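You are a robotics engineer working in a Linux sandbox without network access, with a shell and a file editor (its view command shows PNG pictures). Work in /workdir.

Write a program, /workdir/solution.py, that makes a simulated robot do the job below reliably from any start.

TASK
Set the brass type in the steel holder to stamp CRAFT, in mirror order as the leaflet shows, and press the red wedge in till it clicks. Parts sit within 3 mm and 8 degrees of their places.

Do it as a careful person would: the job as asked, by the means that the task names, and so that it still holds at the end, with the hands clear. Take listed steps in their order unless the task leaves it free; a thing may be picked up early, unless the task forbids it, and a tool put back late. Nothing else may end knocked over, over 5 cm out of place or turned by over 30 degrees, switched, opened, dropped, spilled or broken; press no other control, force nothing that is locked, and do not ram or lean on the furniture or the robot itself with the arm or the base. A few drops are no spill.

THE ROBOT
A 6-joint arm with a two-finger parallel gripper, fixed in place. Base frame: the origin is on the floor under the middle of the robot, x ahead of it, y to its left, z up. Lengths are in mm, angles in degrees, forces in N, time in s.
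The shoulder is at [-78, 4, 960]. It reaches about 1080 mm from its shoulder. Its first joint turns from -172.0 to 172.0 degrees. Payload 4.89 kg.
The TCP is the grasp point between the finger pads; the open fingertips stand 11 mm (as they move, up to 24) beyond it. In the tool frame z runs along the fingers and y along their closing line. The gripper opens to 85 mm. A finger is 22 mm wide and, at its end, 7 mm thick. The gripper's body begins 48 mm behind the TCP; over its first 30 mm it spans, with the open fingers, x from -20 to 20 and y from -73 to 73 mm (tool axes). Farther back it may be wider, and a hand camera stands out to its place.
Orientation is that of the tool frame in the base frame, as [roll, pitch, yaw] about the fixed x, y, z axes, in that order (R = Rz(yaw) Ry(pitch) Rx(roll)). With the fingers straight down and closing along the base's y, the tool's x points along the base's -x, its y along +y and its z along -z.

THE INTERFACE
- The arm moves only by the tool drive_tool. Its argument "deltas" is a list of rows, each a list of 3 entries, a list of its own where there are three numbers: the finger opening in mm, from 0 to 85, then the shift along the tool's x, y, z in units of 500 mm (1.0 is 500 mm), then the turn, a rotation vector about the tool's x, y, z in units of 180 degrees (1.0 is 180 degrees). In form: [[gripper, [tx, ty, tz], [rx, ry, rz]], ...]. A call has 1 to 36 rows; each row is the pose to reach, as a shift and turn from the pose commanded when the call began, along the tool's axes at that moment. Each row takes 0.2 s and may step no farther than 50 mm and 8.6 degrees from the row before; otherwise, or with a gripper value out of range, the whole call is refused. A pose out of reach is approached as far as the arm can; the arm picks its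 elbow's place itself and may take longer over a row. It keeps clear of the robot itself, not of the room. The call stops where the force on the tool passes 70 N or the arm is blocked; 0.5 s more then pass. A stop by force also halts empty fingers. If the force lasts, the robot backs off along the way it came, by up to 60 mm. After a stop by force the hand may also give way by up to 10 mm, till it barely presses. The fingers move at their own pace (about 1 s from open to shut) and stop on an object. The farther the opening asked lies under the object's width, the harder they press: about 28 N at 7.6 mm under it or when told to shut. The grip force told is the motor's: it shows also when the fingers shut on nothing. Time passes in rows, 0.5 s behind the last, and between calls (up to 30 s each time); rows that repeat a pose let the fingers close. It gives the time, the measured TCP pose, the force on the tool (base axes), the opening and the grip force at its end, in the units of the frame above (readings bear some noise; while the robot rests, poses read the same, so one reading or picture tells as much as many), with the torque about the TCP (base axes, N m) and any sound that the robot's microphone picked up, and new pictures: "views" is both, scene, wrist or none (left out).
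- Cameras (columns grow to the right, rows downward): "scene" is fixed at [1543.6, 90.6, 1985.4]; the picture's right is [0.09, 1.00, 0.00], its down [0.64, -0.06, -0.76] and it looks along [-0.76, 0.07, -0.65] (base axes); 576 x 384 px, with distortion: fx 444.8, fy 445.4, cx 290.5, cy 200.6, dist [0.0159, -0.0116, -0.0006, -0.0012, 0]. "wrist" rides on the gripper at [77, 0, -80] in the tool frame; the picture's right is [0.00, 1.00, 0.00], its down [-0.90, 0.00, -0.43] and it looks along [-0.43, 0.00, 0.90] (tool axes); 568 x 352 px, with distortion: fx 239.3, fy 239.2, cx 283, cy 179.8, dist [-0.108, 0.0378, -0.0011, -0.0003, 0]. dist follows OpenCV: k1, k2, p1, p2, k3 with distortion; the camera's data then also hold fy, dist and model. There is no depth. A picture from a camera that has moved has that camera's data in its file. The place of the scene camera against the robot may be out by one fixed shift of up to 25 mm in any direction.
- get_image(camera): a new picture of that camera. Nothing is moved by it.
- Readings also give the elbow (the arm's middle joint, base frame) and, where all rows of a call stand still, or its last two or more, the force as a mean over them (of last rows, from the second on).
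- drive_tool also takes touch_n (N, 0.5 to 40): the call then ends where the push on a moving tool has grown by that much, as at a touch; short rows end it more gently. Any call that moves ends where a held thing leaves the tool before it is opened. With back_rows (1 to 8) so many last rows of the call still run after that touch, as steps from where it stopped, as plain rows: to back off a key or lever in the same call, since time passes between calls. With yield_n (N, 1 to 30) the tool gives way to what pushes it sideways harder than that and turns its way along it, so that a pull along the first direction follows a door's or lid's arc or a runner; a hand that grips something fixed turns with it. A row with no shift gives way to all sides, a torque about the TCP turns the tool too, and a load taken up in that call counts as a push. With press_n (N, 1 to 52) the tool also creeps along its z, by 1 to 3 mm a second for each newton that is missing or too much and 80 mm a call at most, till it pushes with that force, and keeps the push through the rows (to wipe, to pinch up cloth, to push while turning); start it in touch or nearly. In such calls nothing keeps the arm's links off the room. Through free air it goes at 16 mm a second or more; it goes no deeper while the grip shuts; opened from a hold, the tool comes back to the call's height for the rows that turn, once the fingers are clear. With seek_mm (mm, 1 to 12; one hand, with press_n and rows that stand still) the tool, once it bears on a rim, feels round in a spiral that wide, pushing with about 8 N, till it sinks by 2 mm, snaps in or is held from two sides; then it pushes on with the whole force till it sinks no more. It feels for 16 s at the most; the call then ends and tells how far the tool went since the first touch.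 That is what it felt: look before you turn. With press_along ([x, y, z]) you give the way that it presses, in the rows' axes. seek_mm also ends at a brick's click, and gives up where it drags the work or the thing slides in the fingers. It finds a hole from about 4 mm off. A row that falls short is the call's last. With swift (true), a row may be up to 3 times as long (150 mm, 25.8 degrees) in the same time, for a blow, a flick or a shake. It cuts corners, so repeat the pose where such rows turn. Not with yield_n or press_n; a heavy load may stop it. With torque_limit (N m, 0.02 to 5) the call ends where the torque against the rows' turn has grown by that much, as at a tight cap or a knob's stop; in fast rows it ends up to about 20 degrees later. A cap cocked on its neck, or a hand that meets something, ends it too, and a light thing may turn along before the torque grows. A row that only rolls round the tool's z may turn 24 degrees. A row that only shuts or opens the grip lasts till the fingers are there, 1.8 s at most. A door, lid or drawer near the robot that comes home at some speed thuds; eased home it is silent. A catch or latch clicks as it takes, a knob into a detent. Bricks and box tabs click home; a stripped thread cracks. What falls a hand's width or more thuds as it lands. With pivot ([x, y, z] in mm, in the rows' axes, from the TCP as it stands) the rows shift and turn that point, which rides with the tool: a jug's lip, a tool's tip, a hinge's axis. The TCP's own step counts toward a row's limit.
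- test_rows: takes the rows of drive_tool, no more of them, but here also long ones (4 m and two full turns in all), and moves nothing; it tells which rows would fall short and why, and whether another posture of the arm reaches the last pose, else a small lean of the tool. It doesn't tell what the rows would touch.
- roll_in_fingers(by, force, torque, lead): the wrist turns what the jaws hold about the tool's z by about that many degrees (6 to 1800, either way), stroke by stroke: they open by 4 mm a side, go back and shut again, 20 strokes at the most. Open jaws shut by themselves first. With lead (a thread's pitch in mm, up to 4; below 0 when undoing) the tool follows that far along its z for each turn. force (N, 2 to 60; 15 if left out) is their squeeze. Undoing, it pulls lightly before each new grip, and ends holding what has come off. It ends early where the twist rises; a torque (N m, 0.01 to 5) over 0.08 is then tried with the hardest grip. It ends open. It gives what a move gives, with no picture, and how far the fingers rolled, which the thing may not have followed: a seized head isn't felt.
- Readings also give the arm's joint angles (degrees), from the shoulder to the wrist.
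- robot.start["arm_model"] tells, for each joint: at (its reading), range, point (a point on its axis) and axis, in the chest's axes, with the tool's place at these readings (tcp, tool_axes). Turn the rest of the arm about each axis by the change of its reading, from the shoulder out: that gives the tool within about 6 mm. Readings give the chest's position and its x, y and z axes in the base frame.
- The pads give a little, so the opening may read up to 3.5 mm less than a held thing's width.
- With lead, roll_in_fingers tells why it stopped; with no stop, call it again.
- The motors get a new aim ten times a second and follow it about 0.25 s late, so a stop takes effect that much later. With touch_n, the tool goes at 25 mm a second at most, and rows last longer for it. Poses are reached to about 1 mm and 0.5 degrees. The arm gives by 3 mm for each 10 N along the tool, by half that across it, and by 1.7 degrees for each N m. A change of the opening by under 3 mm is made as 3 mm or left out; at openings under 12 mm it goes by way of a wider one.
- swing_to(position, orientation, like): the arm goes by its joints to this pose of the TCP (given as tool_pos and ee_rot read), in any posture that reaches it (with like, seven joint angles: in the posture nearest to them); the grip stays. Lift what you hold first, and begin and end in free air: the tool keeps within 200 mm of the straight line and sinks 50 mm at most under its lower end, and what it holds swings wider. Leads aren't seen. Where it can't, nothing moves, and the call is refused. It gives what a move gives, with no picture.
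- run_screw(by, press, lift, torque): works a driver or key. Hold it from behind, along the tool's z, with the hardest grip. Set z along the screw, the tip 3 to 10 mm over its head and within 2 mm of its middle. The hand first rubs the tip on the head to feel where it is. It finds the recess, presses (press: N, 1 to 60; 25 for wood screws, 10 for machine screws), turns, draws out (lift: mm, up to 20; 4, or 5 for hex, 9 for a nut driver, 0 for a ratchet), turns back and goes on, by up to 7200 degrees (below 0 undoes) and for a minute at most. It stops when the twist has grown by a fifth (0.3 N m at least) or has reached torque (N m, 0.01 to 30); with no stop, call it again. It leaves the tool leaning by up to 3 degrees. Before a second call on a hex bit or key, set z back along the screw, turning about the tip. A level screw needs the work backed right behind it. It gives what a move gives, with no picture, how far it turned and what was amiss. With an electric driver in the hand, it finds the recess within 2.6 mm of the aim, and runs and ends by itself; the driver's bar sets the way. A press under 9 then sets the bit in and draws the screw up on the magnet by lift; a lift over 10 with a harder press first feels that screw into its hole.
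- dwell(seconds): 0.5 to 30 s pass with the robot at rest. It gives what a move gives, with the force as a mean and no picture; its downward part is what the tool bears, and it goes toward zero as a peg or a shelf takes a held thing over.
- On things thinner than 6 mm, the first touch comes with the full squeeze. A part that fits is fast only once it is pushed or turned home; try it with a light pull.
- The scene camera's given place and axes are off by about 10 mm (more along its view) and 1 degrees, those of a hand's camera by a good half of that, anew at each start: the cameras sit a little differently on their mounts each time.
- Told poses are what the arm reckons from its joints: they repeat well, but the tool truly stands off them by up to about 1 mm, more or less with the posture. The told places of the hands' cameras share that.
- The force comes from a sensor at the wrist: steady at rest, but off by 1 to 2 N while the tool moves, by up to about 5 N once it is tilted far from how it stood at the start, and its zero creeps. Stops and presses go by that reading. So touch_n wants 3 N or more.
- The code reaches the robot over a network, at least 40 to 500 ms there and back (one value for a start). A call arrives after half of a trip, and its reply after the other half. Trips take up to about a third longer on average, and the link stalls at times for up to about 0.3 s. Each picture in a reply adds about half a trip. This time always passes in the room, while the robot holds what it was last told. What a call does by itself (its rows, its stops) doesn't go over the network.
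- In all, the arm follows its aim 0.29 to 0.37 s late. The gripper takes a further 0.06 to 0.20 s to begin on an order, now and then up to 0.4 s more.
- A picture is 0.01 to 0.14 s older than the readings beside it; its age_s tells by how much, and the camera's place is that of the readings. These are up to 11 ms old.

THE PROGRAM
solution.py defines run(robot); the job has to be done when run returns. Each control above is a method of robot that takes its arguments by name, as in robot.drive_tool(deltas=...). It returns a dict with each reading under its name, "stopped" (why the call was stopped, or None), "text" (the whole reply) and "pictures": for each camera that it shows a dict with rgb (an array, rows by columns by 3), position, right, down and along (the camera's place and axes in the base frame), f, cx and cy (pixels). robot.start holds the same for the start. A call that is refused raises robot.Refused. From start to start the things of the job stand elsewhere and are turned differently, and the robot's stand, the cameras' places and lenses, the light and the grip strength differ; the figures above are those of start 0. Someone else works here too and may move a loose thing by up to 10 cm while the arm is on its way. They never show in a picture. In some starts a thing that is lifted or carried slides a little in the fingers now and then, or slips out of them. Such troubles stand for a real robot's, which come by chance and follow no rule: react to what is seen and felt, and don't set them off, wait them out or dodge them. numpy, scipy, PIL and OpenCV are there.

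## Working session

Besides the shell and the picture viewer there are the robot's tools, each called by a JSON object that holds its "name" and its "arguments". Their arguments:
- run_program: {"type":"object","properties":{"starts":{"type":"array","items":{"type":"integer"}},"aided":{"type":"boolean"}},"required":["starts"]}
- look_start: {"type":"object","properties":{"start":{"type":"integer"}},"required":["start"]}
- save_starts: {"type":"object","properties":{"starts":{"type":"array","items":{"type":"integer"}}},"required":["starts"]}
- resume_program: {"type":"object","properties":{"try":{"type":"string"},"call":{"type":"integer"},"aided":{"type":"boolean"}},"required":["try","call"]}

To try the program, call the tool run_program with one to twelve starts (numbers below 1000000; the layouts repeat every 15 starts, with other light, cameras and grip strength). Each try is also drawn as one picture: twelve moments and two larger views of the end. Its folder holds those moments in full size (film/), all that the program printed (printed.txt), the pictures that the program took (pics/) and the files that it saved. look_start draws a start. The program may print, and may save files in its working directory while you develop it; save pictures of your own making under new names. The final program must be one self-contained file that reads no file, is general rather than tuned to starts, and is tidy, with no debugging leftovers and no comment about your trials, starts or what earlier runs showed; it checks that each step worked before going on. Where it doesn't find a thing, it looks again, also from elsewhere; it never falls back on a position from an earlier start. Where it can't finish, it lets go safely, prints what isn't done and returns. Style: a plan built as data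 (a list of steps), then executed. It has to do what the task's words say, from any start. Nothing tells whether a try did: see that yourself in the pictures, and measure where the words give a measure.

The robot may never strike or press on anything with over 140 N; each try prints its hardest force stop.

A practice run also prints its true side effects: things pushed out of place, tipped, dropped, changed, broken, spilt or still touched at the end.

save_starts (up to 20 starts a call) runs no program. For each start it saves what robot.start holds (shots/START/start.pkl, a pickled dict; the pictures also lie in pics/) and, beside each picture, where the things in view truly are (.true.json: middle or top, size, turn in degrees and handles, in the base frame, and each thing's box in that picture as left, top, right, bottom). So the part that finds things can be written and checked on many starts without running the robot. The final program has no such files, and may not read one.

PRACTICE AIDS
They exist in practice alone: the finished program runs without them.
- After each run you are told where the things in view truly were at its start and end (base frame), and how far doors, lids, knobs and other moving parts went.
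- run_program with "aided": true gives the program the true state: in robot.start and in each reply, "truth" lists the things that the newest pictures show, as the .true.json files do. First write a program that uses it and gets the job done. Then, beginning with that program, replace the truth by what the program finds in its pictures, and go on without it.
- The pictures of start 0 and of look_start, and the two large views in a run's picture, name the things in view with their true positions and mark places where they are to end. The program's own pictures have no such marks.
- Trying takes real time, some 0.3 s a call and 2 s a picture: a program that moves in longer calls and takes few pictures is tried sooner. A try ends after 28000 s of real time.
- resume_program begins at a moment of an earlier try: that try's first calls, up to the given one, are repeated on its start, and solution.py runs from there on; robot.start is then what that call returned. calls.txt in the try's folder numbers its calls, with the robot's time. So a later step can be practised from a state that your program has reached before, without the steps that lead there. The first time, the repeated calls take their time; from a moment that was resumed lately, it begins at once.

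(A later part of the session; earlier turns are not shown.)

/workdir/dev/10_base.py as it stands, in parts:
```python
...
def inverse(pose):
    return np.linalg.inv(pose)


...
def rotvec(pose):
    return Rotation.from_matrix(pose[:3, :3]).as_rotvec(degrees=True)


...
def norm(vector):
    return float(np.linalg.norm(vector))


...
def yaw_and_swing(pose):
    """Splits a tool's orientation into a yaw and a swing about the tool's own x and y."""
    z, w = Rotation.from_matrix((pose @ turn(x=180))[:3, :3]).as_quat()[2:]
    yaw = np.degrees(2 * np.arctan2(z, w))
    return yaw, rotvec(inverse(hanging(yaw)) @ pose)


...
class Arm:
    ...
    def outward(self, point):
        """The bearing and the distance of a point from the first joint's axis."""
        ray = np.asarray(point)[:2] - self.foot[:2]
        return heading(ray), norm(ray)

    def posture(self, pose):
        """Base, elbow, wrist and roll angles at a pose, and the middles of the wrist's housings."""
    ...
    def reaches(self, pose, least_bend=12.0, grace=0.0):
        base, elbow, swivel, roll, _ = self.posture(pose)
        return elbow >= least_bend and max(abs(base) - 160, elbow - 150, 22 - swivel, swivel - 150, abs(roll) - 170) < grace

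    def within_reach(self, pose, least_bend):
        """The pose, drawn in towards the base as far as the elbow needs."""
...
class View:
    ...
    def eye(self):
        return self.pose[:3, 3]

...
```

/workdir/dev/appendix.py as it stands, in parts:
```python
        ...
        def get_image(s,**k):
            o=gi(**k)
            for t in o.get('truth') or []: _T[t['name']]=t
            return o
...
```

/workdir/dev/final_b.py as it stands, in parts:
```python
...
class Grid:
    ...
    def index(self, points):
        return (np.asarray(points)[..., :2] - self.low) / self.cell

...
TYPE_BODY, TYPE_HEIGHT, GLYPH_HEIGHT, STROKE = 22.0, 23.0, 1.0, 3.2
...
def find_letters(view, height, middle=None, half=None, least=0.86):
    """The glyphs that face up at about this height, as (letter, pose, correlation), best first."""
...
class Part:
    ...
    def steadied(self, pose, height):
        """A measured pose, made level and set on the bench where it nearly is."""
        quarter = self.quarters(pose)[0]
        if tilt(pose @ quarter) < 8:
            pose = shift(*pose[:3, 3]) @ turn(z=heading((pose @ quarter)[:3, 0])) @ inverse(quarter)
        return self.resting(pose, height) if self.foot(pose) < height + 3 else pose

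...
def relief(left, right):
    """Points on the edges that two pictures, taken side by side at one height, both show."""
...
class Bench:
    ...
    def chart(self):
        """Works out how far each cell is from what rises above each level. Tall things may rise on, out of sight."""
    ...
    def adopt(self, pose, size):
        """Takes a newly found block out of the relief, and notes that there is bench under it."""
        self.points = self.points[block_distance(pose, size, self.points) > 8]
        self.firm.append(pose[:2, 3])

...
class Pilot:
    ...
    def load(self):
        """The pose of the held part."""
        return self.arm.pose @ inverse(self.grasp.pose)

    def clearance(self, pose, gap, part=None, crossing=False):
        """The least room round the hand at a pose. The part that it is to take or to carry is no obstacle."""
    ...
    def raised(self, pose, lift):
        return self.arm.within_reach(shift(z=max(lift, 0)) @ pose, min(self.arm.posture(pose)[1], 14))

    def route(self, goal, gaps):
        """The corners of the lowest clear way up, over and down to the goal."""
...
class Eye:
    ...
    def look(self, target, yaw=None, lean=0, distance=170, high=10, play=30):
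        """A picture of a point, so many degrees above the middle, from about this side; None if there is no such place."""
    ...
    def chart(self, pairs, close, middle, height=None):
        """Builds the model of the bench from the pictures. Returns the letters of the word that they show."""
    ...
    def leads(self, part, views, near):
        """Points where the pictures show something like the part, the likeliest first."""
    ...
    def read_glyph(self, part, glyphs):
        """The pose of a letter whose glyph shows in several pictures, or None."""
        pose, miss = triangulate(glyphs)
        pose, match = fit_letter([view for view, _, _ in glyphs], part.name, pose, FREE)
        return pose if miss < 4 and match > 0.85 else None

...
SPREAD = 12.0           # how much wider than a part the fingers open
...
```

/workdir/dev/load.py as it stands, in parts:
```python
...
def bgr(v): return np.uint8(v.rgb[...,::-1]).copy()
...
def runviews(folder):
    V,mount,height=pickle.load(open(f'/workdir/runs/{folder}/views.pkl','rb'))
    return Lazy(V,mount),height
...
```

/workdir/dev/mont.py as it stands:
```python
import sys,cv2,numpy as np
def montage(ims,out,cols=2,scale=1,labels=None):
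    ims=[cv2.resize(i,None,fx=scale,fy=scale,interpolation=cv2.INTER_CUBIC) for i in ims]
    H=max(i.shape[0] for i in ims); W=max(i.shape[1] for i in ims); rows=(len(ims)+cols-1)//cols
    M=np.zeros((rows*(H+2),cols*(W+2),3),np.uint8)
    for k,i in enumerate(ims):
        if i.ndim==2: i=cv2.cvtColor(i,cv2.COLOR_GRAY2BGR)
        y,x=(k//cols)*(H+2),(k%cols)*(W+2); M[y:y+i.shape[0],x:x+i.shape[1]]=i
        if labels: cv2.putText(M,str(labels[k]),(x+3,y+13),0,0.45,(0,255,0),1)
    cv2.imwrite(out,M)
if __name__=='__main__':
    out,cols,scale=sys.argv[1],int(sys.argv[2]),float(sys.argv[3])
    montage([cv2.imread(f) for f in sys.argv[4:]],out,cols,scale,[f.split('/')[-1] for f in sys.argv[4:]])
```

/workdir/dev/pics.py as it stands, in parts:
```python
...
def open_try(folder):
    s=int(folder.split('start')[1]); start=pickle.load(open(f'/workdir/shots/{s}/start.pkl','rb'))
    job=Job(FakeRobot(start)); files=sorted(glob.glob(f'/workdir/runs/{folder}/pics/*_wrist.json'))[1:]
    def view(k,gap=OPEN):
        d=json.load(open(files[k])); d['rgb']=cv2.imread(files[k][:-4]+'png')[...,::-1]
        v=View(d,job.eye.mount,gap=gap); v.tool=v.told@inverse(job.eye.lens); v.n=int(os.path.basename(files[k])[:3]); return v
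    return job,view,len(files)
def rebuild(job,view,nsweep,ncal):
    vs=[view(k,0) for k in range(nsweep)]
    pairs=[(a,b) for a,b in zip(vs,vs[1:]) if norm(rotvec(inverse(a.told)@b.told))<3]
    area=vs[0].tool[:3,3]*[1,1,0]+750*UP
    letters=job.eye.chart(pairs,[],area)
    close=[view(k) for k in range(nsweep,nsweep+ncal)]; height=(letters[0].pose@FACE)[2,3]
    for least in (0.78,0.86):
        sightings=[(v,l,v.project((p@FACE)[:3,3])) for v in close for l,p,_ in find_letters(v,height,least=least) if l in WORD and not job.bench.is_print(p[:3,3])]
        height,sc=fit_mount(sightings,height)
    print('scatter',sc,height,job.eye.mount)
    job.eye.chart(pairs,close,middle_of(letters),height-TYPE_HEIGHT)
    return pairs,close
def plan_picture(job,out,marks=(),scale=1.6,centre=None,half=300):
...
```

View /workdir/m.png

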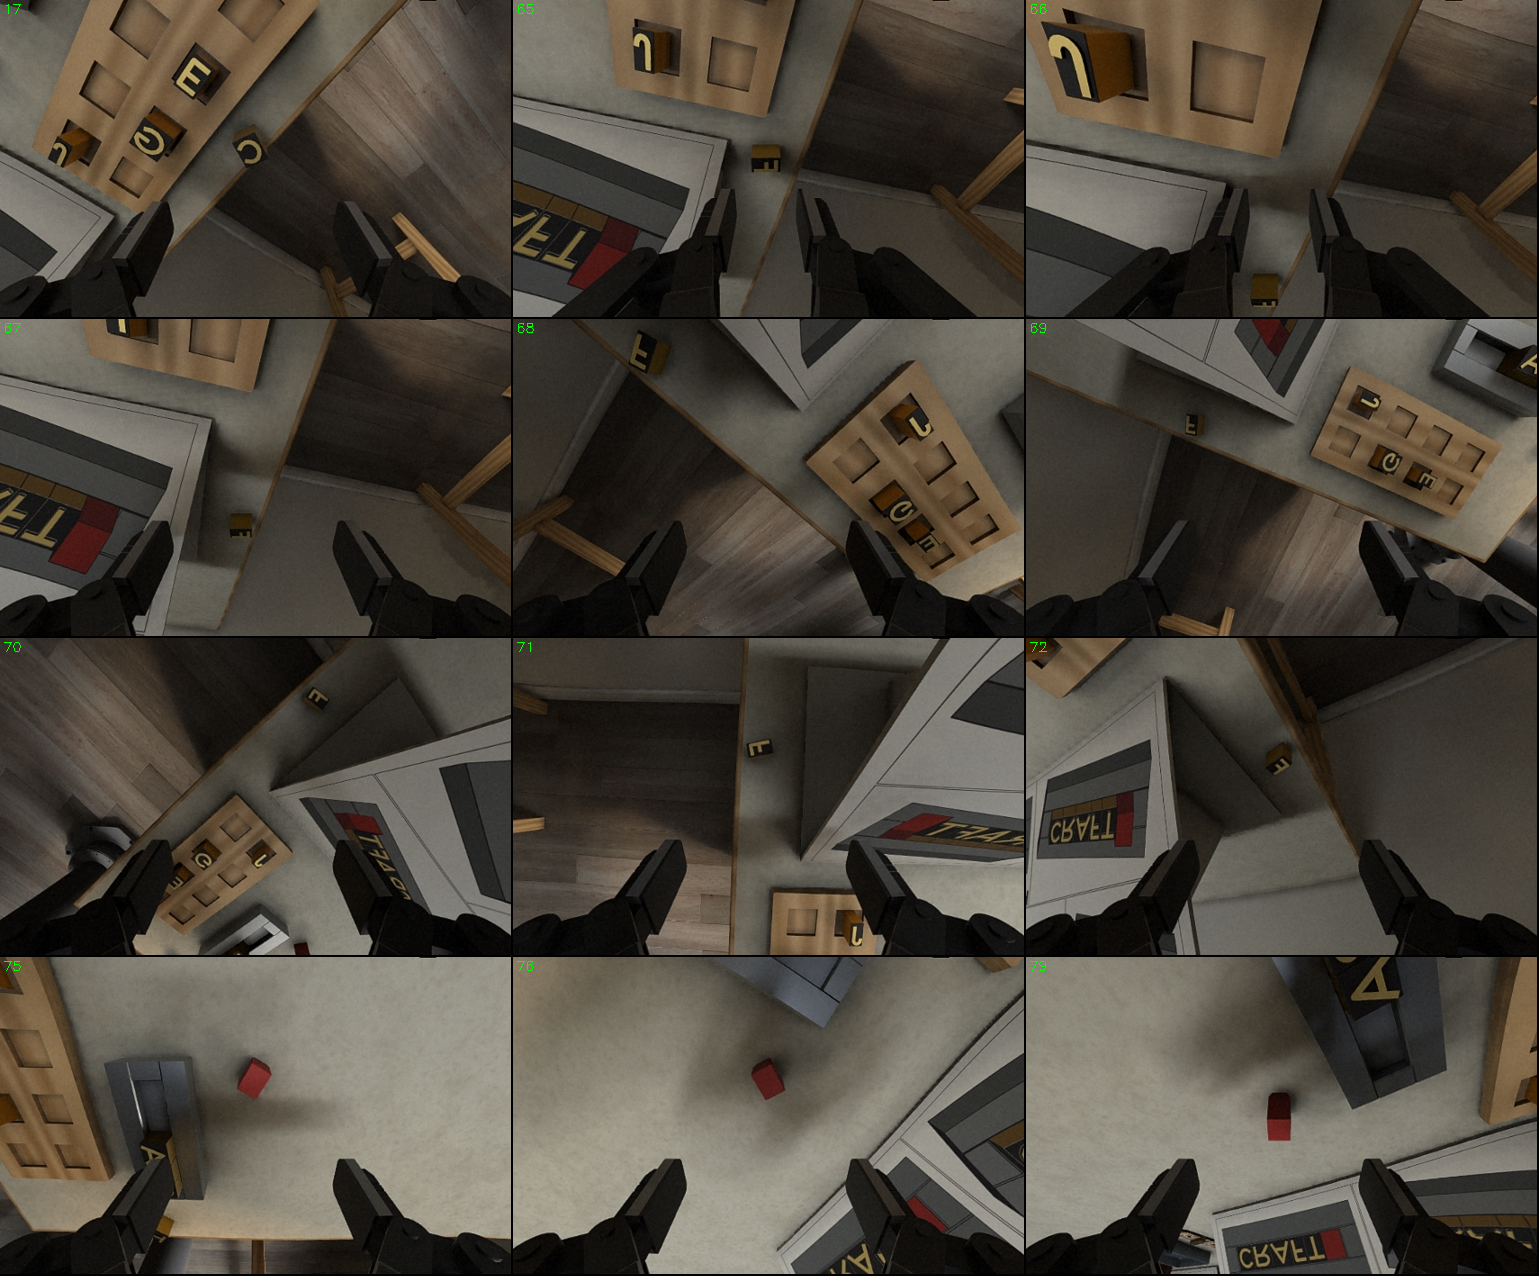

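```bash
cd /workdir && cat > dev/t_302.py <<'EOF'
exec(open('/workdir/dev/pics.py').read())
job,view,n=open_try('039_start302')
rebuild(job,view,8,7); b=job.bench; eye=job.eye; pilot=job.pilot; arm=job.arm
F=b.parts['F']; print(F.pose[:3,3])
gl=[]
for k in (68,69,70,71,72):
    v=view(k)
    for l,p,m in find_letters(v,b.height+TYPE_HEIGHT,least=0.75):
        if l=='F' and p[1,3]>-120: gl.append((v,p,m)); print(k,p[:3,3],m)
pose=eye.read_glyph(F,gl); F.pose=F.steadied(pose,b.height); print(F.pose, arm.outward(F.pose[:3,3]))
b.adopt(F.pose,F.size); b.chart()
plan_picture(job,'/workdir/m.png',centre=(930,-200,0),scale=1.4)
for kind in (carrying_grasps,tipping_grasps,plucking_grasps):
    G=kind(F,F.pose); R=[g for g in G if arm.reaches(F.pose@g.pose)]
    print(kind.__name__,len(G),len(R))
    if kind is carrying_grasps:
        for g in R[::6]:
            p=F.pose@g.pose; print(g.lean,round(yaw_and_swing(p)[0]),round(g.width),np.round(arm.posture(p)[:4]),round(pilot.clearance(p,g.width+SPREAD,F),1))
pickle.dump((b.points,b.middle,b.height,b.firm,{n:p.pose for n,p in b.parts.items()}),open('/tmp/b302.pkl','wb'))
EOF
python3 dev/t_302.py
```

```text
scatter 0.12137889103271911 762.3362748846297 [ 1.14  2.46  5.93  0.1  -0.02  0.1 ]Traceback (most recent call last):
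  File "/workdir/dev/t_302.py", line 4, in <module>
    F=b.parts['F']; print(F.pose[:3,3])
                          ~~~~~~^^^^^^
TypeError: 'NoneType' object is not subscriptable
```

View /workdir/m.png

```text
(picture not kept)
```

```bash
cd /workdir && sed -i 's/def rebuild(job,view,nsweep,ncal):/def rebuild(job,view,nsweep,ncal,skip=0):/; s/range(nsweep,nsweep+ncal)/range(nsweep+skip,nsweep+skip+ncal)/' dev/pics.py && sed -i 's/rebuild(job,view,8,7)/rebuild(job,view,8,7,7)/' dev/t_302.py && python3 dev/t_302.py
```

```text
scatter 0.15414179981671822 762.6984995843994 [ 1.15  2.73  5.47  0.09 -0.03  0.06]
[978.07 -86.04 751.2 ]
68 [1076.28  -75.19  751.2 ] 0.9856889533926638
69 [1076.44  -74.73  751.2 ] 0.9809051973811469
70 [1076.11  -74.97  751.2 ] 0.9851789569100065
71 [1076.17  -74.89  751.2 ] 0.98559302008286
72 [1075.95  -74.93  751.2 ] 0.9772290495148965
[[   0.97   -0.25    0.   1076.66]
 [   0.25    0.97    0.    -74.8 ]
 [   0.      0.      1.    751.2 ]
 [   0.      0.      0.      1.  ]] (np.float64(-4.203214993628498), 1019.2025797027325)
carrying_grasps 360 48
30 14 22 [-16.  27.  76. 154.] -1.0
38 14 22 [-17.  37.  72. 155.] -5.0
46 14 22 [-18.  43.  68. 157.] -1.0
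55 14 22 [-19.  46.  64. 160.] -8.2
-30 194 22 [-16.  27.  76. -26.] -1.0
-38 194 22 [-17.  37.  72. -25.] -5.0
-46 194 22 [-18.  43.  68. -23.] -4.1
-55 194 22 [-19.  46.  64. -20.] -83.0
tipping_grasps 0 0
plucking_grasps 2852 32
```

View /workdir/m.png

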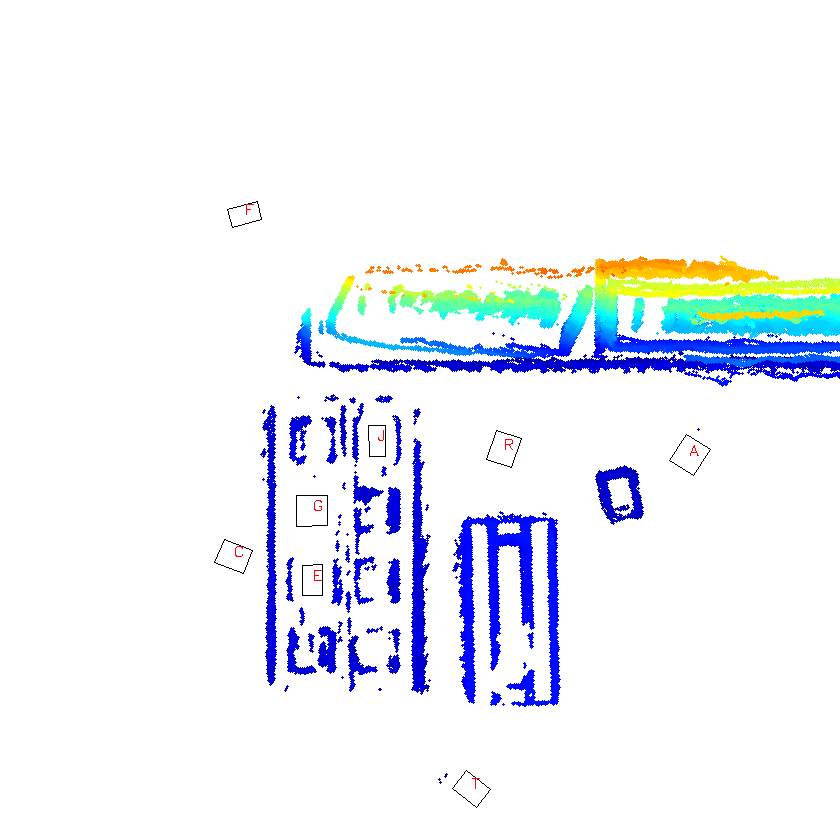

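```bash
cd /workdir && cat > dev/t_list.py <<'EOF'
exec(open('/workdir/dev/pics.py').read())
job,view,n=open_try(sys.argv[1])
for k in range(min(n,int(sys.argv[2]))):
    v=view(k); y,s=yaw_and_swing(v.tool); print(k,v.n,*np.int32(v.tool[:3,3].round(0)),round(y),int(s[1].round(0)),end=' | ')
EOF
python3 dev/t_list.py 039_start311 75; echo; head -3 runs/039_start311/printed.txt; python3 dev/t_list.py 039_start303 75; echo; head -5 runs/039_start303/printed.txt
```

```text
0 5 345 684 1000 160 10 | 1 7 269 711 1000 160 10 | 2 9 194 737 1000 160 10 | 3 11 119 764 1000 160 10 | 4 16 267 710 1000 -20 10 | 5 18 343 683 1000 -20 10 | 6 20 418 656 1000 -20 10 | 7 23 494 630 1000 -20 10 | 8 28 359 650 812 111 0 | 9 31 373 671 810 201 8 | 10 33 347 674 813 -69 0 | 11 36 334 653 810 21 8 | 12 38 328 671 887 -24 -15 | 13 41 368 697 893 246 0 | 14 43 378 652 888 156 -15 | 15 46 451 806 854 153 0 | 16 50 379 829 853 -12 0 | 17 53 422 717 834 -12 0 | 18 57 469 682 833 108 0 | 19 59 480 738 834 228 0 | 20 63 471 719 815 27 -18 | 21 67 450 724 816 131 -18 | 22 69 447 705 816 222 -18 | 23 72 466 701 816 -48 -18 | 24 76 463 709 821 131 0 | 25 78 463 709 766 131 0 | 26 80 463 709 767 131 0 | 27 86 446 714 822 -90 0 | 28 91 452 809 854 155 0 | 29 95 380 829 853 -10 0 | 30 97 414 712 831 -10 0 | 31 100 385 831 848 -10 0 | 32 100 457 811 849 155 0 | 33 100 389 830 822 -10 0 | 34 101 337 789 900 -41 10 | 35 101 390 771 900 179 10 | 36 101 293 864 867 149 24 | 37 101 398 651 900 -41 10 | 38 101 462 655 831 110 0 | 39 102 469 820 900 19 10 | 40 102 321 873 898 -56 -14 | 41 102 226 705 902 -41 -2 | 42 102 450 634 899 179 10 | 43 102 458 823 897 194 -14 | 44 103 315 882 900 119 10 | 45 103 384 831 848 -10 0 | 46 103 457 811 849 155 0 | 47 103 472 713 831 230 0 | 48 104 388 830 821 -10 0 | 49 104 337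 789 899 -41 10 | 50 104 390 771 899 179 10 | 51 104 293 864 867 149 24 | 52 105 398 651 899 -41 10 | 53 105 470 820 899 19 10 | 54 105 322 874 897 -56 -14 | 55 105 226 705 902 -41 -2 | 56 105 450 633 900 179 10 | 57 106 458 823 897 194 -14 | 58 106 315 882 899 119 10 | 59 106 385 830 848 -10 0 | 60 106 458 810 848 155 0 | 61 106 436 689 815 178 -18 | 62 107 389 830 821 -10 0 | 63 107 337 789 899 -41 10 | 64 107 390 771 899 179 10 | 65 107 293 864 866 149 24 | 66 108 398 652 899 -41 10 | 67 108 470 820 899 19 10 | 68 108 321 873 897 -56 -14 | 69 108 226 705 902 -41 -2 | 70 108 449 673 815 268 -18 | 71 109 451 634 899 179 10 | 72 109 458 822 897 194 -14 | 73 109 315 882 899 119 10 | 74 109 385 831 848 -10 0 | 
Could not feel which end of the slot takes the wedge: wedge slipped out of the fingers.
Could not set A: there is no clear way.
Could not set A: there is no clear way.
0 5 352 674 1000 160 10 | 1 7 277 701 1000 160 10 | 2 9 203 729 1000 160 10 | 3 12 127 758 1000 160 10 | 4 16 279 703 1000 -21 10 | 5 18 354 675 1000 -21 10 | 6 21 430 647 1000 -21 10 | 7 23 504 619 999 -21 10 | 8 28 419 601 816 105 0 | 9 31 435 615 814 195 8 | 10 33 417 623 816 -75 0 | 11 36 400 610 814 14 8 | 12 38 399 626 891 -30 -15 | 13 41 437 641 897 240 0 | 14 43 437 598 890 150 -15 | 15 46 369 710 854 128 0 | 16 50 330 766 854 -52 0 | 17 53 301 631 834 -52 0 | 18 57 299 584 834 68 0 | 19 59 344 613 834 188 0 | 20 62 304 596 816 234 -18 | 21 64 328 602 815 -36 -18 | 22 67 325 624 815 39 -18 | 23 71 298 620 815 144 -18 | 24 74 307 600 824 234 -30 | 25 76 307 600 768 234 -30 | 26 78 307 600 768 234 -30 | 27 88 369 709 854 128 0 | 28 91 329 767 855 -52 0 | 29 94 300 626 836 -53 0 | 30 97 303 574 837 68 0 | 31 100 531 687 906 175 10 | 32 100 340 779 907 175 10 | 33 100 249 587 907 175 10 | 34 100 368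 709 854 128 0 | 35 101 329 766 855 -53 0 | 36 101 275 604 840 -53 0 | 37 101 279 553 840 68 0 | 38 101 300 622 906 -45 10 | 39 102 274 600 906 -45 10 | 40 102 318 575 907 175 10 | 41 102 398 520 906 -45 10 | 42 102 488 712 906 -45 10 | 43 102 296 803 906 -45 10 | 44 103 206 612 906 -45 10 | 45 103 441 496 906 175 10 | 46 103 531 688 906 174 10 | 47 103 340 779 906 174 10 | 48 103 249 587 906 175 10 | 49 103 343 597 906 175 10 | 50 104 368 708 855 128 0 | 51 104 329 766 855 -53 0 | 52 104 276 604 840 -53 0 | 53 104 278 553 840 68 0 | 54 105 275 599 906 -45 10 | 55 105 318 575 906 175 10 | 56 105 398 521 906 -45 10 | 57 105 488 712 906 -45 10 | 58 106 297 803 907 -45 10 | 59 106 206 611 906 -45 10 | 60 106 440 496 906 175 10 | 61 106 531 687 906 174 10 | 62 106 340 778 906 174 10 | 63 106 298 563 835 175 0 | 64 107 249 587 907 174 10 | 65 107 368 709 855 128 0 | 66 107 329 766 855 -52 0 | 67 108 258 595 835 -65 0 | 68 110 243 550 834 39 0 | 69 113 285 567 816 -4 -18 | 70 116 267 584 815 87 -18 | 71 119 251 566 816 176 -18 | 72 121 269 549 816 266 -18 | 73 123 280 567 824 -4 -30 | 74 126 280 567 769 -4 -30 | 
Could not feel which end of the slot takes the wedge: wedge slipped out of the fingers.
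Could not feel which end of the slot takes the wedge: wedge slipped out of the fingers.
Could not feel which end of the slot takes the wedge: wedge is not to be seen.
Could not feel which end of the slot takes the wedge: wedge is not to be seen.
Could not feel which end of the slot takes the wedge: wedge is not to be seen.
```

```bash
cd /workdir && sed -i "s|files=sorted(glob.glob(f'/workdir/runs/{folder}/pics/\*_wrist.json'))\[1:\]|files=sorted(glob.glob(f'/workdir/runs/{folder}/pics/*_wrist.json'),key=lambda f:int(os.path.basename(f).split('_')[0]))[1:]|; s|int(os.path.basename(files\[k\])\[:3\])|int(os.path.basename(files[k]).split('_')[0])|" dev/pics.py && python3 dev/t_list.py 039_start311 85 | cut -c700-; echo; echo;  python3 dev/t_list.py 039_start303 60 | cut -c700-; sed -n '76,90p;125,140p' runs/039_start303/calls.txt | tr '\n' ';'
```

```text
709 767 131 0 | 27 86 446 714 822 -90 0 | 28 91 452 809 854 155 0 | 29 95 380 829 853 -10 0 | 30 97 414 712 831 -10 0 | 31 101 462 655 831 110 0 | 32 103 472 713 831 230 0 | 33 106 436 689 815 178 -18 | 34 108 449 673 815 268 -18 | 35 110 464 686 815 -2 -18 | 36 114 452 701 815 88 -18 | 37 116 440 688 824 177 -30 | 38 119 440 688 769 178 -30 | 39 125 465 698 822 150 60 | 40 134 476 693 838 150 0 | 41 137 447 740 837 270 0 | 42 139 417 692 838 30 0 | 43 143 434 715 821 150 -18 | 44 145 438 696 822 240 -18 | 45 147 458 699 821 -30 -18 | 46 151 451 720 821 75 -18 | 47 153 449 706 835 151 -7 | 48 155 450 707 780 150 -7 | 49 159 385 830 835 170 -7 | 50 179 457 819 836 170 -7 | 51 200 450 708 835 150 -7 | 52 209 422 893 833 211 -22 | 53 211 424 892 779 212 -22 | 54 215 322 762 834 240 -22 | 55 224 342 798 835 240 0 | 56 226 294 768 835 0 0 | 57 229 344 741 835 120 0 | 58 233 328 767 830 -31 0 | 59 235 328 767 774 -29 0 | 60 237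 328 767 775 -29 0 | 61 243 452 819 830 170 0 | 62 260 458 817 846 170 0 | 63 263 425 635 830 185 0 | 64 265 425 635 775 185 0 | 65 270 432 821 831 -10 0 | 66 281 432 820 830 -10 0 | 67 298 439 819 844 -10 0 | 68 300 333 787 904 -41 10 | 69 302 386 769 904 179 10 | 70 304 394 651 904 -41 10 | 71 306 466 819 905 19 10 | 72 308 318 872 902 -56 -14 | 73 310 223 703 907 -41 -2 | 74 313 447 633 904 179 10 | 75 315 454 821 902 194 -14 | 76 317 311 881 905 119 10 | 77 321 381 829 853 -10 0 | 78 324 453 809 852 155 0 | 79 328 385 829 826 -10 0 | 80 330 334 787 904 -41 10 | 81 332 387 769 904 179 10 | 82 334 289 862 871 149 24 | 83 337 395 651 905 -41 10 | 84 339 467 819 904 19 10 | 


7 600 768 234 -30 | 27 88 369 709 854 128 0 | 28 91 329 767 855 -52 0 | 29 94 300 626 836 -53 0 | 30 97 303 574 837 68 0 | 31 101 300 622 906 -45 10 | 32 103 343 597 906 175 10 | 33 106 298 563 835 175 0 | 34 108 258 595 835 -65 0 | 35 110 243 550 834 39 0 | 36 113 285 567 816 -4 -18 | 37 116 267 584 815 87 -18 | 38 119 251 566 816 176 -18 | 39 121 269 549 816 266 -18 | 40 123 280 567 824 -4 -30 | 41 126 280 567 769 -4 -30 | 42 128 280 567 769 -4 -30 | 43 138 369 710 854 128 0 | 44 142 329 767 854 -53 0 | 45 144 276 605 840 -53 0 | 46 147 279 554 840 67 0 | 47 151 276 600 906 -45 10 | 48 153 319 576 906 175 10 | 49 156 398 522 906 -45 10 | 50 158 489 713 905 -45 10 | 51 160 298 804 906 -46 10 | 52 162 207 612 906 -46 10 | 53 164 441 497 906 175 10 | 54 166 532 688 906 174 10 | 55 169 340 779 907 174 10 | 56 171 249 588 907 174 10 | 57 174 368 709 854 128 0 | 58 178 330 767 854 -53 0 | 59 180 276 605 840 -53 0 | 
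76 194.8 s drive_tool;77 197.9 s drive_tool;78 198.1 s get_image;79 203.3 s drive_tool;80 206.9 s drive_tool;81 207.1 s get_image;82 212.0 s drive_tool;83 212.3 s get_image;84 215.2 s drive_tool;85 215.5 s get_image;86 219.7 s drive_tool;87 220.1 s get_image;88 224.1 s drive_tool;89 224.4 s get_image;90 228.0 s drive_tool;125 314.4 s drive_tool;126 314.6 s get_image;127 320.6 s drive_tool;128 320.9 s get_image;129 323.1 s drive_tool;130 323.3 s get_image;131 325.8 s drive_tool;132 326.0 s get_image;133 328.3 s drive_tool;134 328.5 s get_image;135 333.5 s drive_tool;136 333.7 s get_image;137 336.0 s drive_tool;138 336.2 s get_image;139 338.7 s drive_tool;140 338.9 s get_image;
```

```bash
cd /workdir && cat > dev/t_m.py <<'EOF'
exec(open('/workdir/dev/pics.py').read())
job,view,n=open_try(sys.argv[1])
ks=list(map(int,sys.argv[2:]))
montage([bgr(view(k)) for k in ks],'/workdir/m.png',3,0.8,ks)
EOF
python3 dev/t_m.py 039_start311 3 52 68 69 71 72 73 75 76; cp m.png m1.png; python3 dev/t_m.py 039_start303 24 26 29 31 33 40 42 45 47; cp m.png m2.png
```

```text
(no output)
```

View /workdir/m1.png

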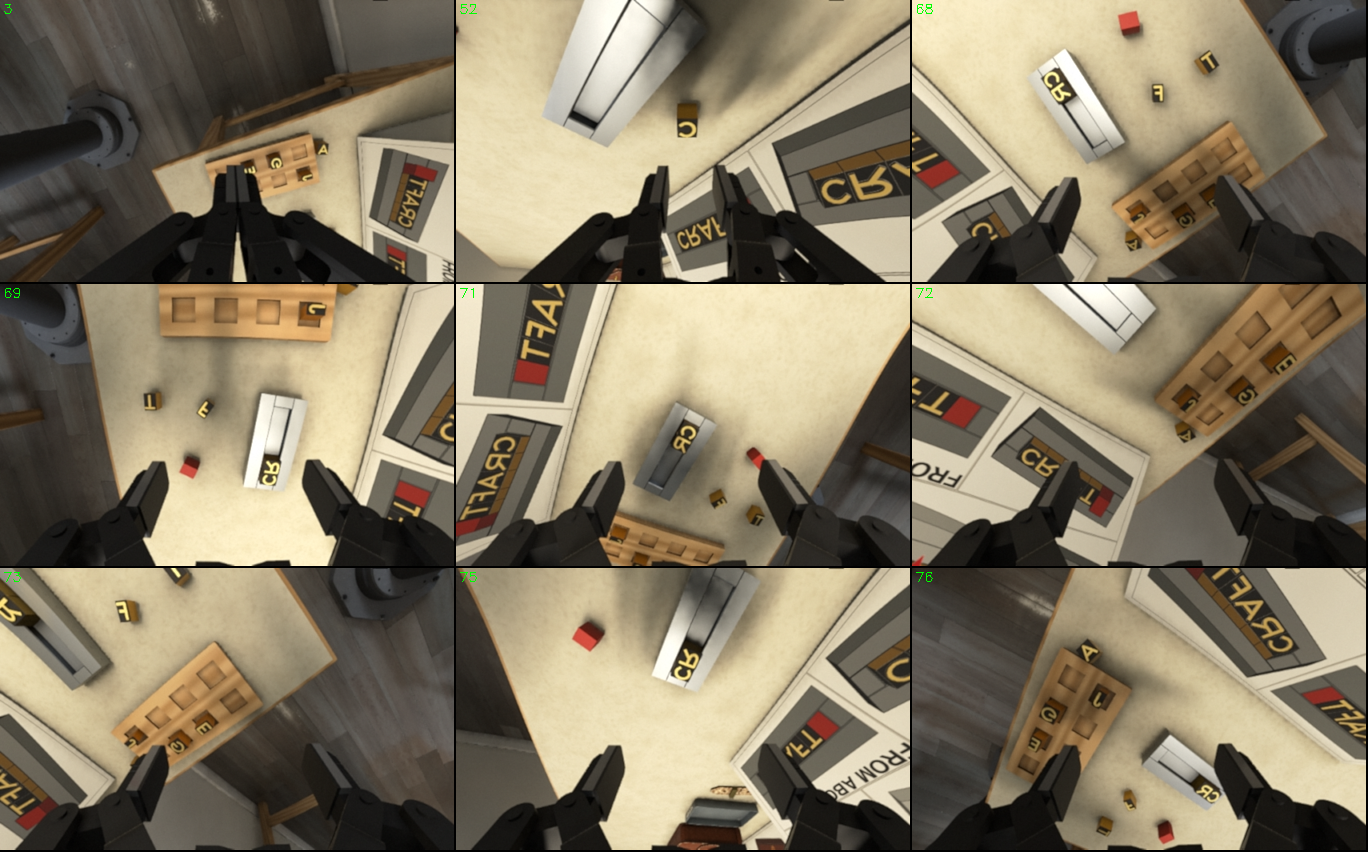

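View /workdir/m2.png

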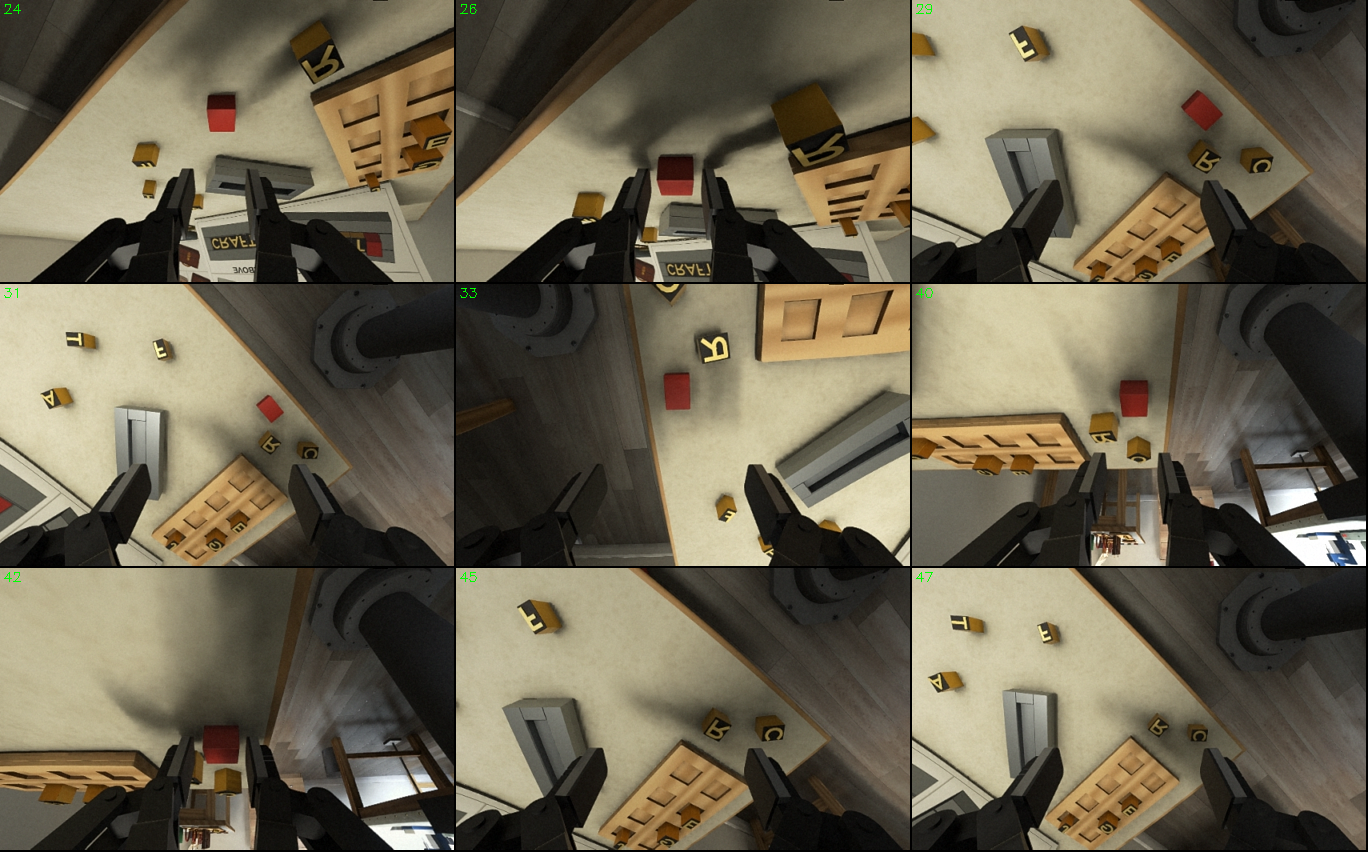

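```bash
cd /workdir && cat > dev/t_311.py <<'EOF'
exec(open('/workdir/dev/pics.py').read())
job,view,n=open_try('039_start311')
rebuild(job,view,8,7); b=job.bench; eye=job.eye; pilot=job.pilot; arm=job.arm
print({n:p.pose is not None and p.pose[:3,3] for n,p in b.parts.items()})
A=b.parts['A']
vs=[view(k) for k in range(70,77)]
L=eye.leads(A,vs,b.middle); print(L); print(eye.leads(A,[view(68),view(69)],b.middle))
arm.aim=arm.pose=vs[-1].tool; arm.reply=dict(arm.reply,finger_gap=85.)
marks=[]
def travel(goal,opening=None):
    print('goal',goal[:3,3],yaw_and_swing(goal),np.round(arm.posture(goal)[:4]),pilot.clearance(goal,85,None,True)); marks.append(goal[:3,3])
    try: print([w[:3,3] for w in pilot.route(goal,{85})])
    except Trouble as e:
        print(e)
        for top in np.arange(goal[2,3],b.height+330,24):
            e=arm.within_reach(pilot.raised(goal,top-goal[2,3]),11); print(round(top),e[:3,3],np.round(arm.posture(e)[:4]),round(pilot.clearance(e,85,None,True),1),arm.reaches(e,8,3))
pilot.travel=travel; eye.snap=lambda:None
for p in L[:3]: eye.look(p)
plan_picture(job,'/workdir/m.png',marks+L,centre=(330,820,0),scale=1.4)
EOF
python3 dev/t_311.py
```

```text
scatter 0.1292982008980168 762.7912342540076 [-5.23  3.19 -2.81  0.14 -0.08  0.28]
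{'C': array([429.84, 896.85, 751.29]), 'R': array([421.63, 634.42, 751.29]), 'A': False, 'F': array([365.88, 736.24, 751.29]), 'T': array([354.39, 666.12, 751.29]), 'E': False, 'G': False, 'J': array([255.67, 866.78, 761.99]), 'wedge': False}
[array([222.34, 912.17, 769.29]), array([205.18, 771.06, 749.79])]
[]
goal [249.89 725.85 813.11] (np.float64(134.12550182801496), array([ 0., 24., -0.])) [ 57.  87.  67. 105.] 10.651930360337014
[array([308.37, 871.2 , 993.11]), array([249.89, 725.85, 993.11])]
```

View /workdir/m.png

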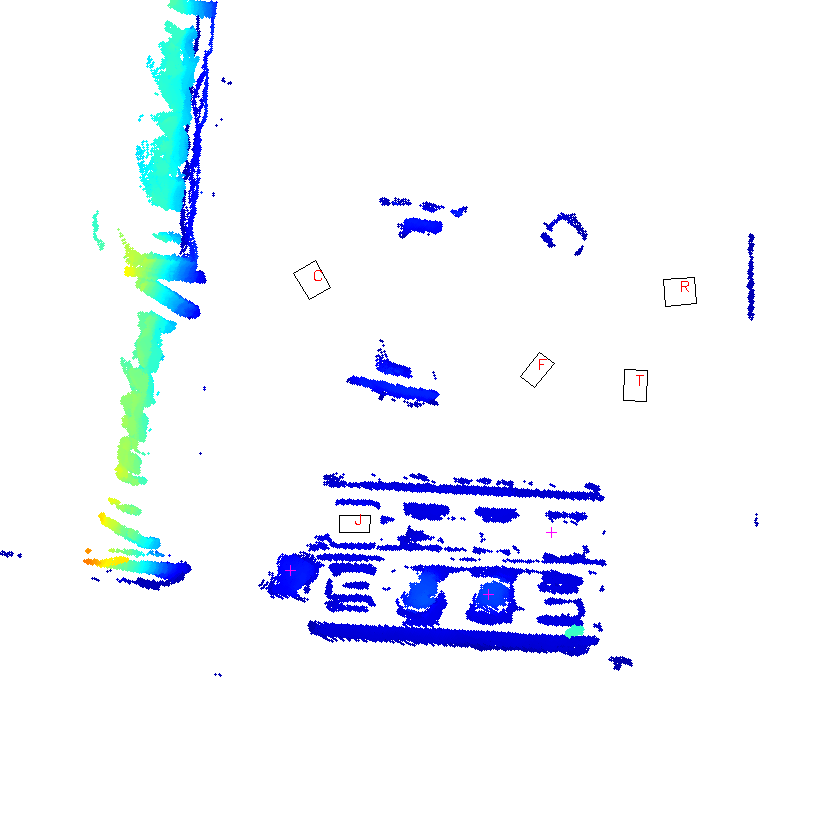

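```bash
cd /workdir && cat > dev/t_ghost.py <<'EOF'
exec(open('/workdir/dev/pics.py').read())
import os
out={}
def sweep_views(folder):
    if os.path.exists(f'/workdir/runs/{folder}/views.pkl'):
        V,h=runviews(folder); return [V[k] for k in range(8)]
    s=int(folder.split('start')[1])
    if not os.path.exists(f'/workdir/shots/{s}/start.pkl'): return None
    job,view,n=open_try(folder)
    try: rebuild(job,view,8,7)
    except Exception as e: print(e)
    return [view(k,0) for k in range(8)]
for folder in sorted(os.listdir('/workdir/runs')):
    if folder[:3] not in ('032','037','038','039'): continue
    vs=sweep_views(folder)
    if vs is None: continue
    pairs=[(a,b) for a,b in zip(vs,vs[1:]) if norm(rotvec(inverse(a.told)@b.told))<3 and abs(norm(a.eye-b.eye)-80)<15]
    out[folder]=([{k:(np.uint8(x) if k=='rgb' else x) for k,x in vars(v).items() if k in('rgb','told','focal','centre','dist','mount','tool','gap')} for v in vs],[(vs.index(a),vs.index(b)) for a,b in pairs],[np.float32(relief(*p)) for p in pairs])
pickle.dump(out,open('/workdir/data/sweeps.pkl','wb')); print(len(out))
EOF
echo
```

```text
(no output)
```

{"name": "save_starts", "arguments": {"starts": [300,301,304,305,306,307,308,309,310]}}

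```text
shots/300: start.pkl, pics/000_scene.true.json, pics/000_wrist.true.json
shots/301: start.pkl, pics/000_scene.true.json, pics/000_wrist.true.json
shots/304: start.pkl, pics/000_scene.true.json, pics/000_wrist.true.json
shots/305: start.pkl, pics/000_scene.true.json, pics/000_wrist.true.json
shots/306: start.pkl, pics/000_scene.true.json, pics/000_wrist.true.json
shots/307: start.pkl, pics/000_scene.true.json, pics/000_wrist.true.json
shots/308: start.pkl, pics/000_scene.true.json, pics/000_wrist.true.json
shots/309: start.pkl, pics/000_scene.true.json, pics/000_wrist.true.json
shots/310: start.pkl, pics/000_scene.true.json, pics/000_wrist.true.json
```

```bash
cd /workdir && time python3 dev/t_ghost.py 2>&1 | tail -3
cat > dev/t_ghost2.py <<'EOF'
exec(open('/workdir/dev/load.py').read())
D=pickle.load(open('/workdir/data/sweeps.pkl','rb'))
for folder,(vs,pairs,pts) in D.items():
    P=np.concatenate(pts); src=np.concatenate([np.full(len(p),k) for k,p in enumerate(pts)])
    mid=np.mean([v['tool'][:3,3] for v in vs],0)
    m=(P[:,2]>740+40)&(P[:,2]<740+320); P,src=P[m],src[m]
    c=np.int32(P//12); c-=c.min(0); vox=np.zeros(c.max(0)+1,bool); vox[tuple(c.T)]=1
    lab,n=ndimage.label(vox,np.ones((3,3,3))); L=lab[tuple(c.T)]
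    s=''
    for k in range(1,n+1):
        Q=P[L==k]
        if len(Q)>3 and Q[:,2].min()>740+48 and len(Q)<1500 and norm((Q.mean(0)-mid)[:2])<270: s+=' [%d %s z%d-%d p%d]'%(len(Q),np.int32((Q.mean(0)-mid)[:2]),Q[:,2].min()-740,Q[:,2].max()-740,len(set(src[L==k])))
    print(folder,s)
EOF
python3 dev/t_ghost2.py
```

```text
scatter 0.22948762354292568 763.2839398351811 [-1.6  -4.31 -9.03  0.14 -0.2  -0.36]
scatter 0.1292982008980168 762.7912342540076 [-5.23  3.19 -2.81  0.14 -0.08  0.28]
40
032_start200 
032_start201 
032_start202 
032_start203 
032_start204 
032_start205 
032_start206 
032_start207 
032_start208 
032_start209 
032_start210 
032_start211 
037_start214 
037_start217 
037_start219 
037_start225 
038_start230 
038_start231 
038_start232 
038_start233 
038_start234 
038_start235 
038_start236 
038_start237 
038_start238 
038_start239 
038_start242 
038_start243 
039_start300 
039_start301 
039_start302 
039_start303  [7 [-24 226] z122-131 p1]
039_start304 
039_start305  [5 [207  68] z49-50 p1]
039_start306  [493 [60 62] z97-107 p2]
039_start307 
039_start308  [6 [204 -92] z50-55 p2]
039_start309 
039_start310 
039_start311  [65 [-127   12] z72-74 p1]
real	5m26.794s
user	6m3.948s
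sys	0m8.112s
```

```bash
cd /workdir && grep -n get_image runs/039_start303/calls.txt | sed -n '26,29p;42,45p' | tr '\n' ';'; echo; sed -n '62,76p;104,120p' runs/039_start303/calls.txt | tr '\n' ';'; echo; grep -h -B3 "slipped" runs/03[278]_*/dev.log | grep -E "RAISED.*slipped" | awk '{print $2}' | sort | uniq -c; grep -h "STOP.*left the tool" runs/03[278]_*/dev.log | head -5 | cut -c1-250
```

```text
58:58 157.6 s get_image;60:60 161.6 s get_image;62:62 163.2 s get_image;70:70 176.6 s get_image;100:100 253.7 s get_image;102:102 257.4 s get_image;104:104 258.9 s get_image;113:113 278.7 s get_image;
62 163.2 s get_image;63 164.4 s drive_tool;64 166.2 s drive_tool;65 167.7 s drive_tool;66 169.1 s drive_tool;67 171.4 s drive_tool;68 173.1 s drive_tool;69 176.3 s drive_tool;70 176.6 s get_image;71 181.9 s drive_tool;72 183.4 s drive_tool;73 183.7 s get_image;74 189.2 s drive_tool;75 189.4 s get_image;76 194.8 s drive_tool;104 258.9 s get_image;105 260.2 s drive_tool;106 262.1 s drive_tool;107 263.6 s drive_tool;108 265.0 s drive_tool;109 269.6 s drive_tool;110 271.1 s drive_tool;111 276.3 s drive_tool;112 278.4 s drive_tool;113 278.7 s get_image;114 283.9 s drive_tool;115 285.5 s drive_tool;116 285.7 s get_image;117 291.6 s drive_tool;118 291.8 s get_image;119 297.1 s drive_tool;120 300.2 s drive_tool;
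      6 fetch
      8 find_catch
      1 gauge
     14 lower
      4 pick
      1 put_wedge
      2 set_aside
     12 set_letter
 491.1 STOP stopped in row 3: the held thing left the tool; the commanded pose is now the measured one [[405.2 684.3 820.6] yaw -85.5 tilt 180.0] bend 71.6
 317.2 STOP stopped in row 2: the held thing left the tool; the commanded pose is now the measured one [[ 855.9 -400.2  835.1] yaw -121.8 tilt 180.0] bend 29.9
 723.5 STOP stopped in row 5: the held thing left the tool; the commanded pose is now the measured one [[ 880.4 -362.4  831.4] yaw 58.1 tilt 180.0] bend 26.8
 225.4 STOP stopped in row 5: the held thing left the tool; the commanded pose is now the measured one [[ 876.8 -305.2  837.9] yaw 88.7 tilt 173.0] bend 42.8
 717.6 STOP stopped in row 9: the held thing left the tool; the commanded pose is now the measured one [[ 876.9 -302.4  832.2] yaw 88.8 tilt 180.0] bend 39.4
```

```bash
cd /workdir && cat > solution.py <<'EOF'
def run(robot):
    s=robot.start
    print(s.get('t'),s.get('tool_pos'),s.get('ee_rot'),s.get('finger_gap'),s.get('stopped'),s.get('heard'))
    o=robot.get_image(camera='wrist')
    print([(t['centre'],t['tilt']) for t in o.get('truth') or [] if 'wedge' in t['name']])
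EOF
```

```text
(no output)
```

{"name": "resume_program", "arguments": {"try": "039_start303", "call": 107, "aided": true}}

```text
start 303: the program ran to its end; ended at 264 s after 1 calls; force stops 0; side effects: ty wedge is still touched; picture: runs/042_start303/film.png
truly, at the start (base frame, mm): type holder middle [348.0, 737.0, 752.0], turned 128.0 degrees; letter c type middle [186.0, 566.0, 752.0], turned -47.0 degrees; letter r type middle [233.0, 597.0, 752.0], turned 7.0 degrees; letter a type middle [482.0, 758.0, 752.0], turned 64.0 degrees; letter f type middle [414.0, 609.0, 752.0], turned 60.0 degrees; letter t type middle [499.0, 673.0, 752.0], turned 131.0 degrees; locking wedge middle [312.0, 610.0, 748.0], turned 54.0 degrees; letter e type middle [172.0, 715.0, 762.0], turned 0.0 degrees; letter g type middle [172.0, 765.0, 762.0], turned -180.0 degrees; type board middle [195.0, 740.0, 747.0], turned 0.0 degrees; letter j type middle [218.0, 815.0, 762.0], turned 0.0 degrees
truly, at the end (base frame, mm): type holder middle [348.0, 737.0, 752.0], turned 128.0 degrees; letter c type middle [186.0, 566.0, 752.0], turned -47.0 degrees; letter r type middle [233.0, 597.0, 752.0], turned 7.0 degrees; letter a type middle [482.0, 758.0, 752.0], turned 64.0 degrees; letter f type middle [414.0, 609.0, 752.0], turned 60.0 degrees; letter t type middle [499.0, 673.0, 752.0], turned 131.0 degrees; locking wedge middle [266.0, 566.0, 794.0], turned 64.0 degrees; letter e type middle [172.0, 715.0, 762.0], turned 0.0 degrees; type board middle [195.0, 740.0, 747.0], turned 0.0 degrees; letter g type middle [172.0, 765.0, 762.0], turned -180.0 degrees; letter j type middle [218.0, 815.0, 762.0], turned 0.0 degrees; leaflet middle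 [401.0, 980.0, 873.0], turned -1.0 degrees
263.6 [279.3, 565.4, 815.2] [179.9, 30.2, -3.7] 21.3 None None
[([266.0, 566.0, 794.0], 90)]
```

{"name": "resume_program", "arguments": {"try": "039_start303", "call": 109, "aided": true}}

```text
start 303: the program ran to its end; ended at 271 s after 1 calls; force stops 0; side effects: ty wedge is still touched; picture: runs/043_start303/film.png
truly, at the start (base frame, mm): type holder middle [348.0, 737.0, 752.0], turned 128.0 degrees; letter c type middle [186.0, 566.0, 752.0], turned -47.0 degrees; letter r type middle [233.0, 597.0, 752.0], turned 7.0 degrees; letter a type middle [482.0, 758.0, 752.0], turned 64.0 degrees; letter f type middle [414.0, 609.0, 752.0], turned 60.0 degrees; letter t type middle [499.0, 673.0, 752.0], turned 131.0 degrees; locking wedge middle [312.0, 610.0, 748.0], turned 54.0 degrees; letter e type middle [172.0, 715.0, 762.0], turned 0.0 degrees; letter g type middle [172.0, 765.0, 762.0], turned -180.0 degrees; type board middle [195.0, 740.0, 747.0], turned 0.0 degrees; letter j type middle [218.0, 815.0, 762.0], turned 0.0 degrees
truly, at the end (base frame, mm): type holder middle [348.0, 737.0, 752.0], turned 128.0 degrees; letter c type middle [186.0, 566.0, 752.0], turned -47.0 degrees; letter r type middle [233.0, 597.0, 752.0], turned 7.0 degrees; letter a type middle [482.0, 758.0, 752.0], turned 64.0 degrees; letter f type middle [414.0, 609.0, 752.0], turned 60.0 degrees; letter t type middle [499.0, 673.0, 752.0], turned 131.0 degrees; locking wedge middle [291.0, 578.0, 811.0], turned -82.0 degrees; type board middle [195.0, 740.0, 747.0], turned 0.0 degrees; leaflet middle [401.0, 980.0, 873.0], turned -1.0 degrees
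270.2 [288.8, 598.8, 826.8] [179.9, -52.3, -82.4] 21.3 None None
[([291.0, 578.0, 811.0], 5)]
```

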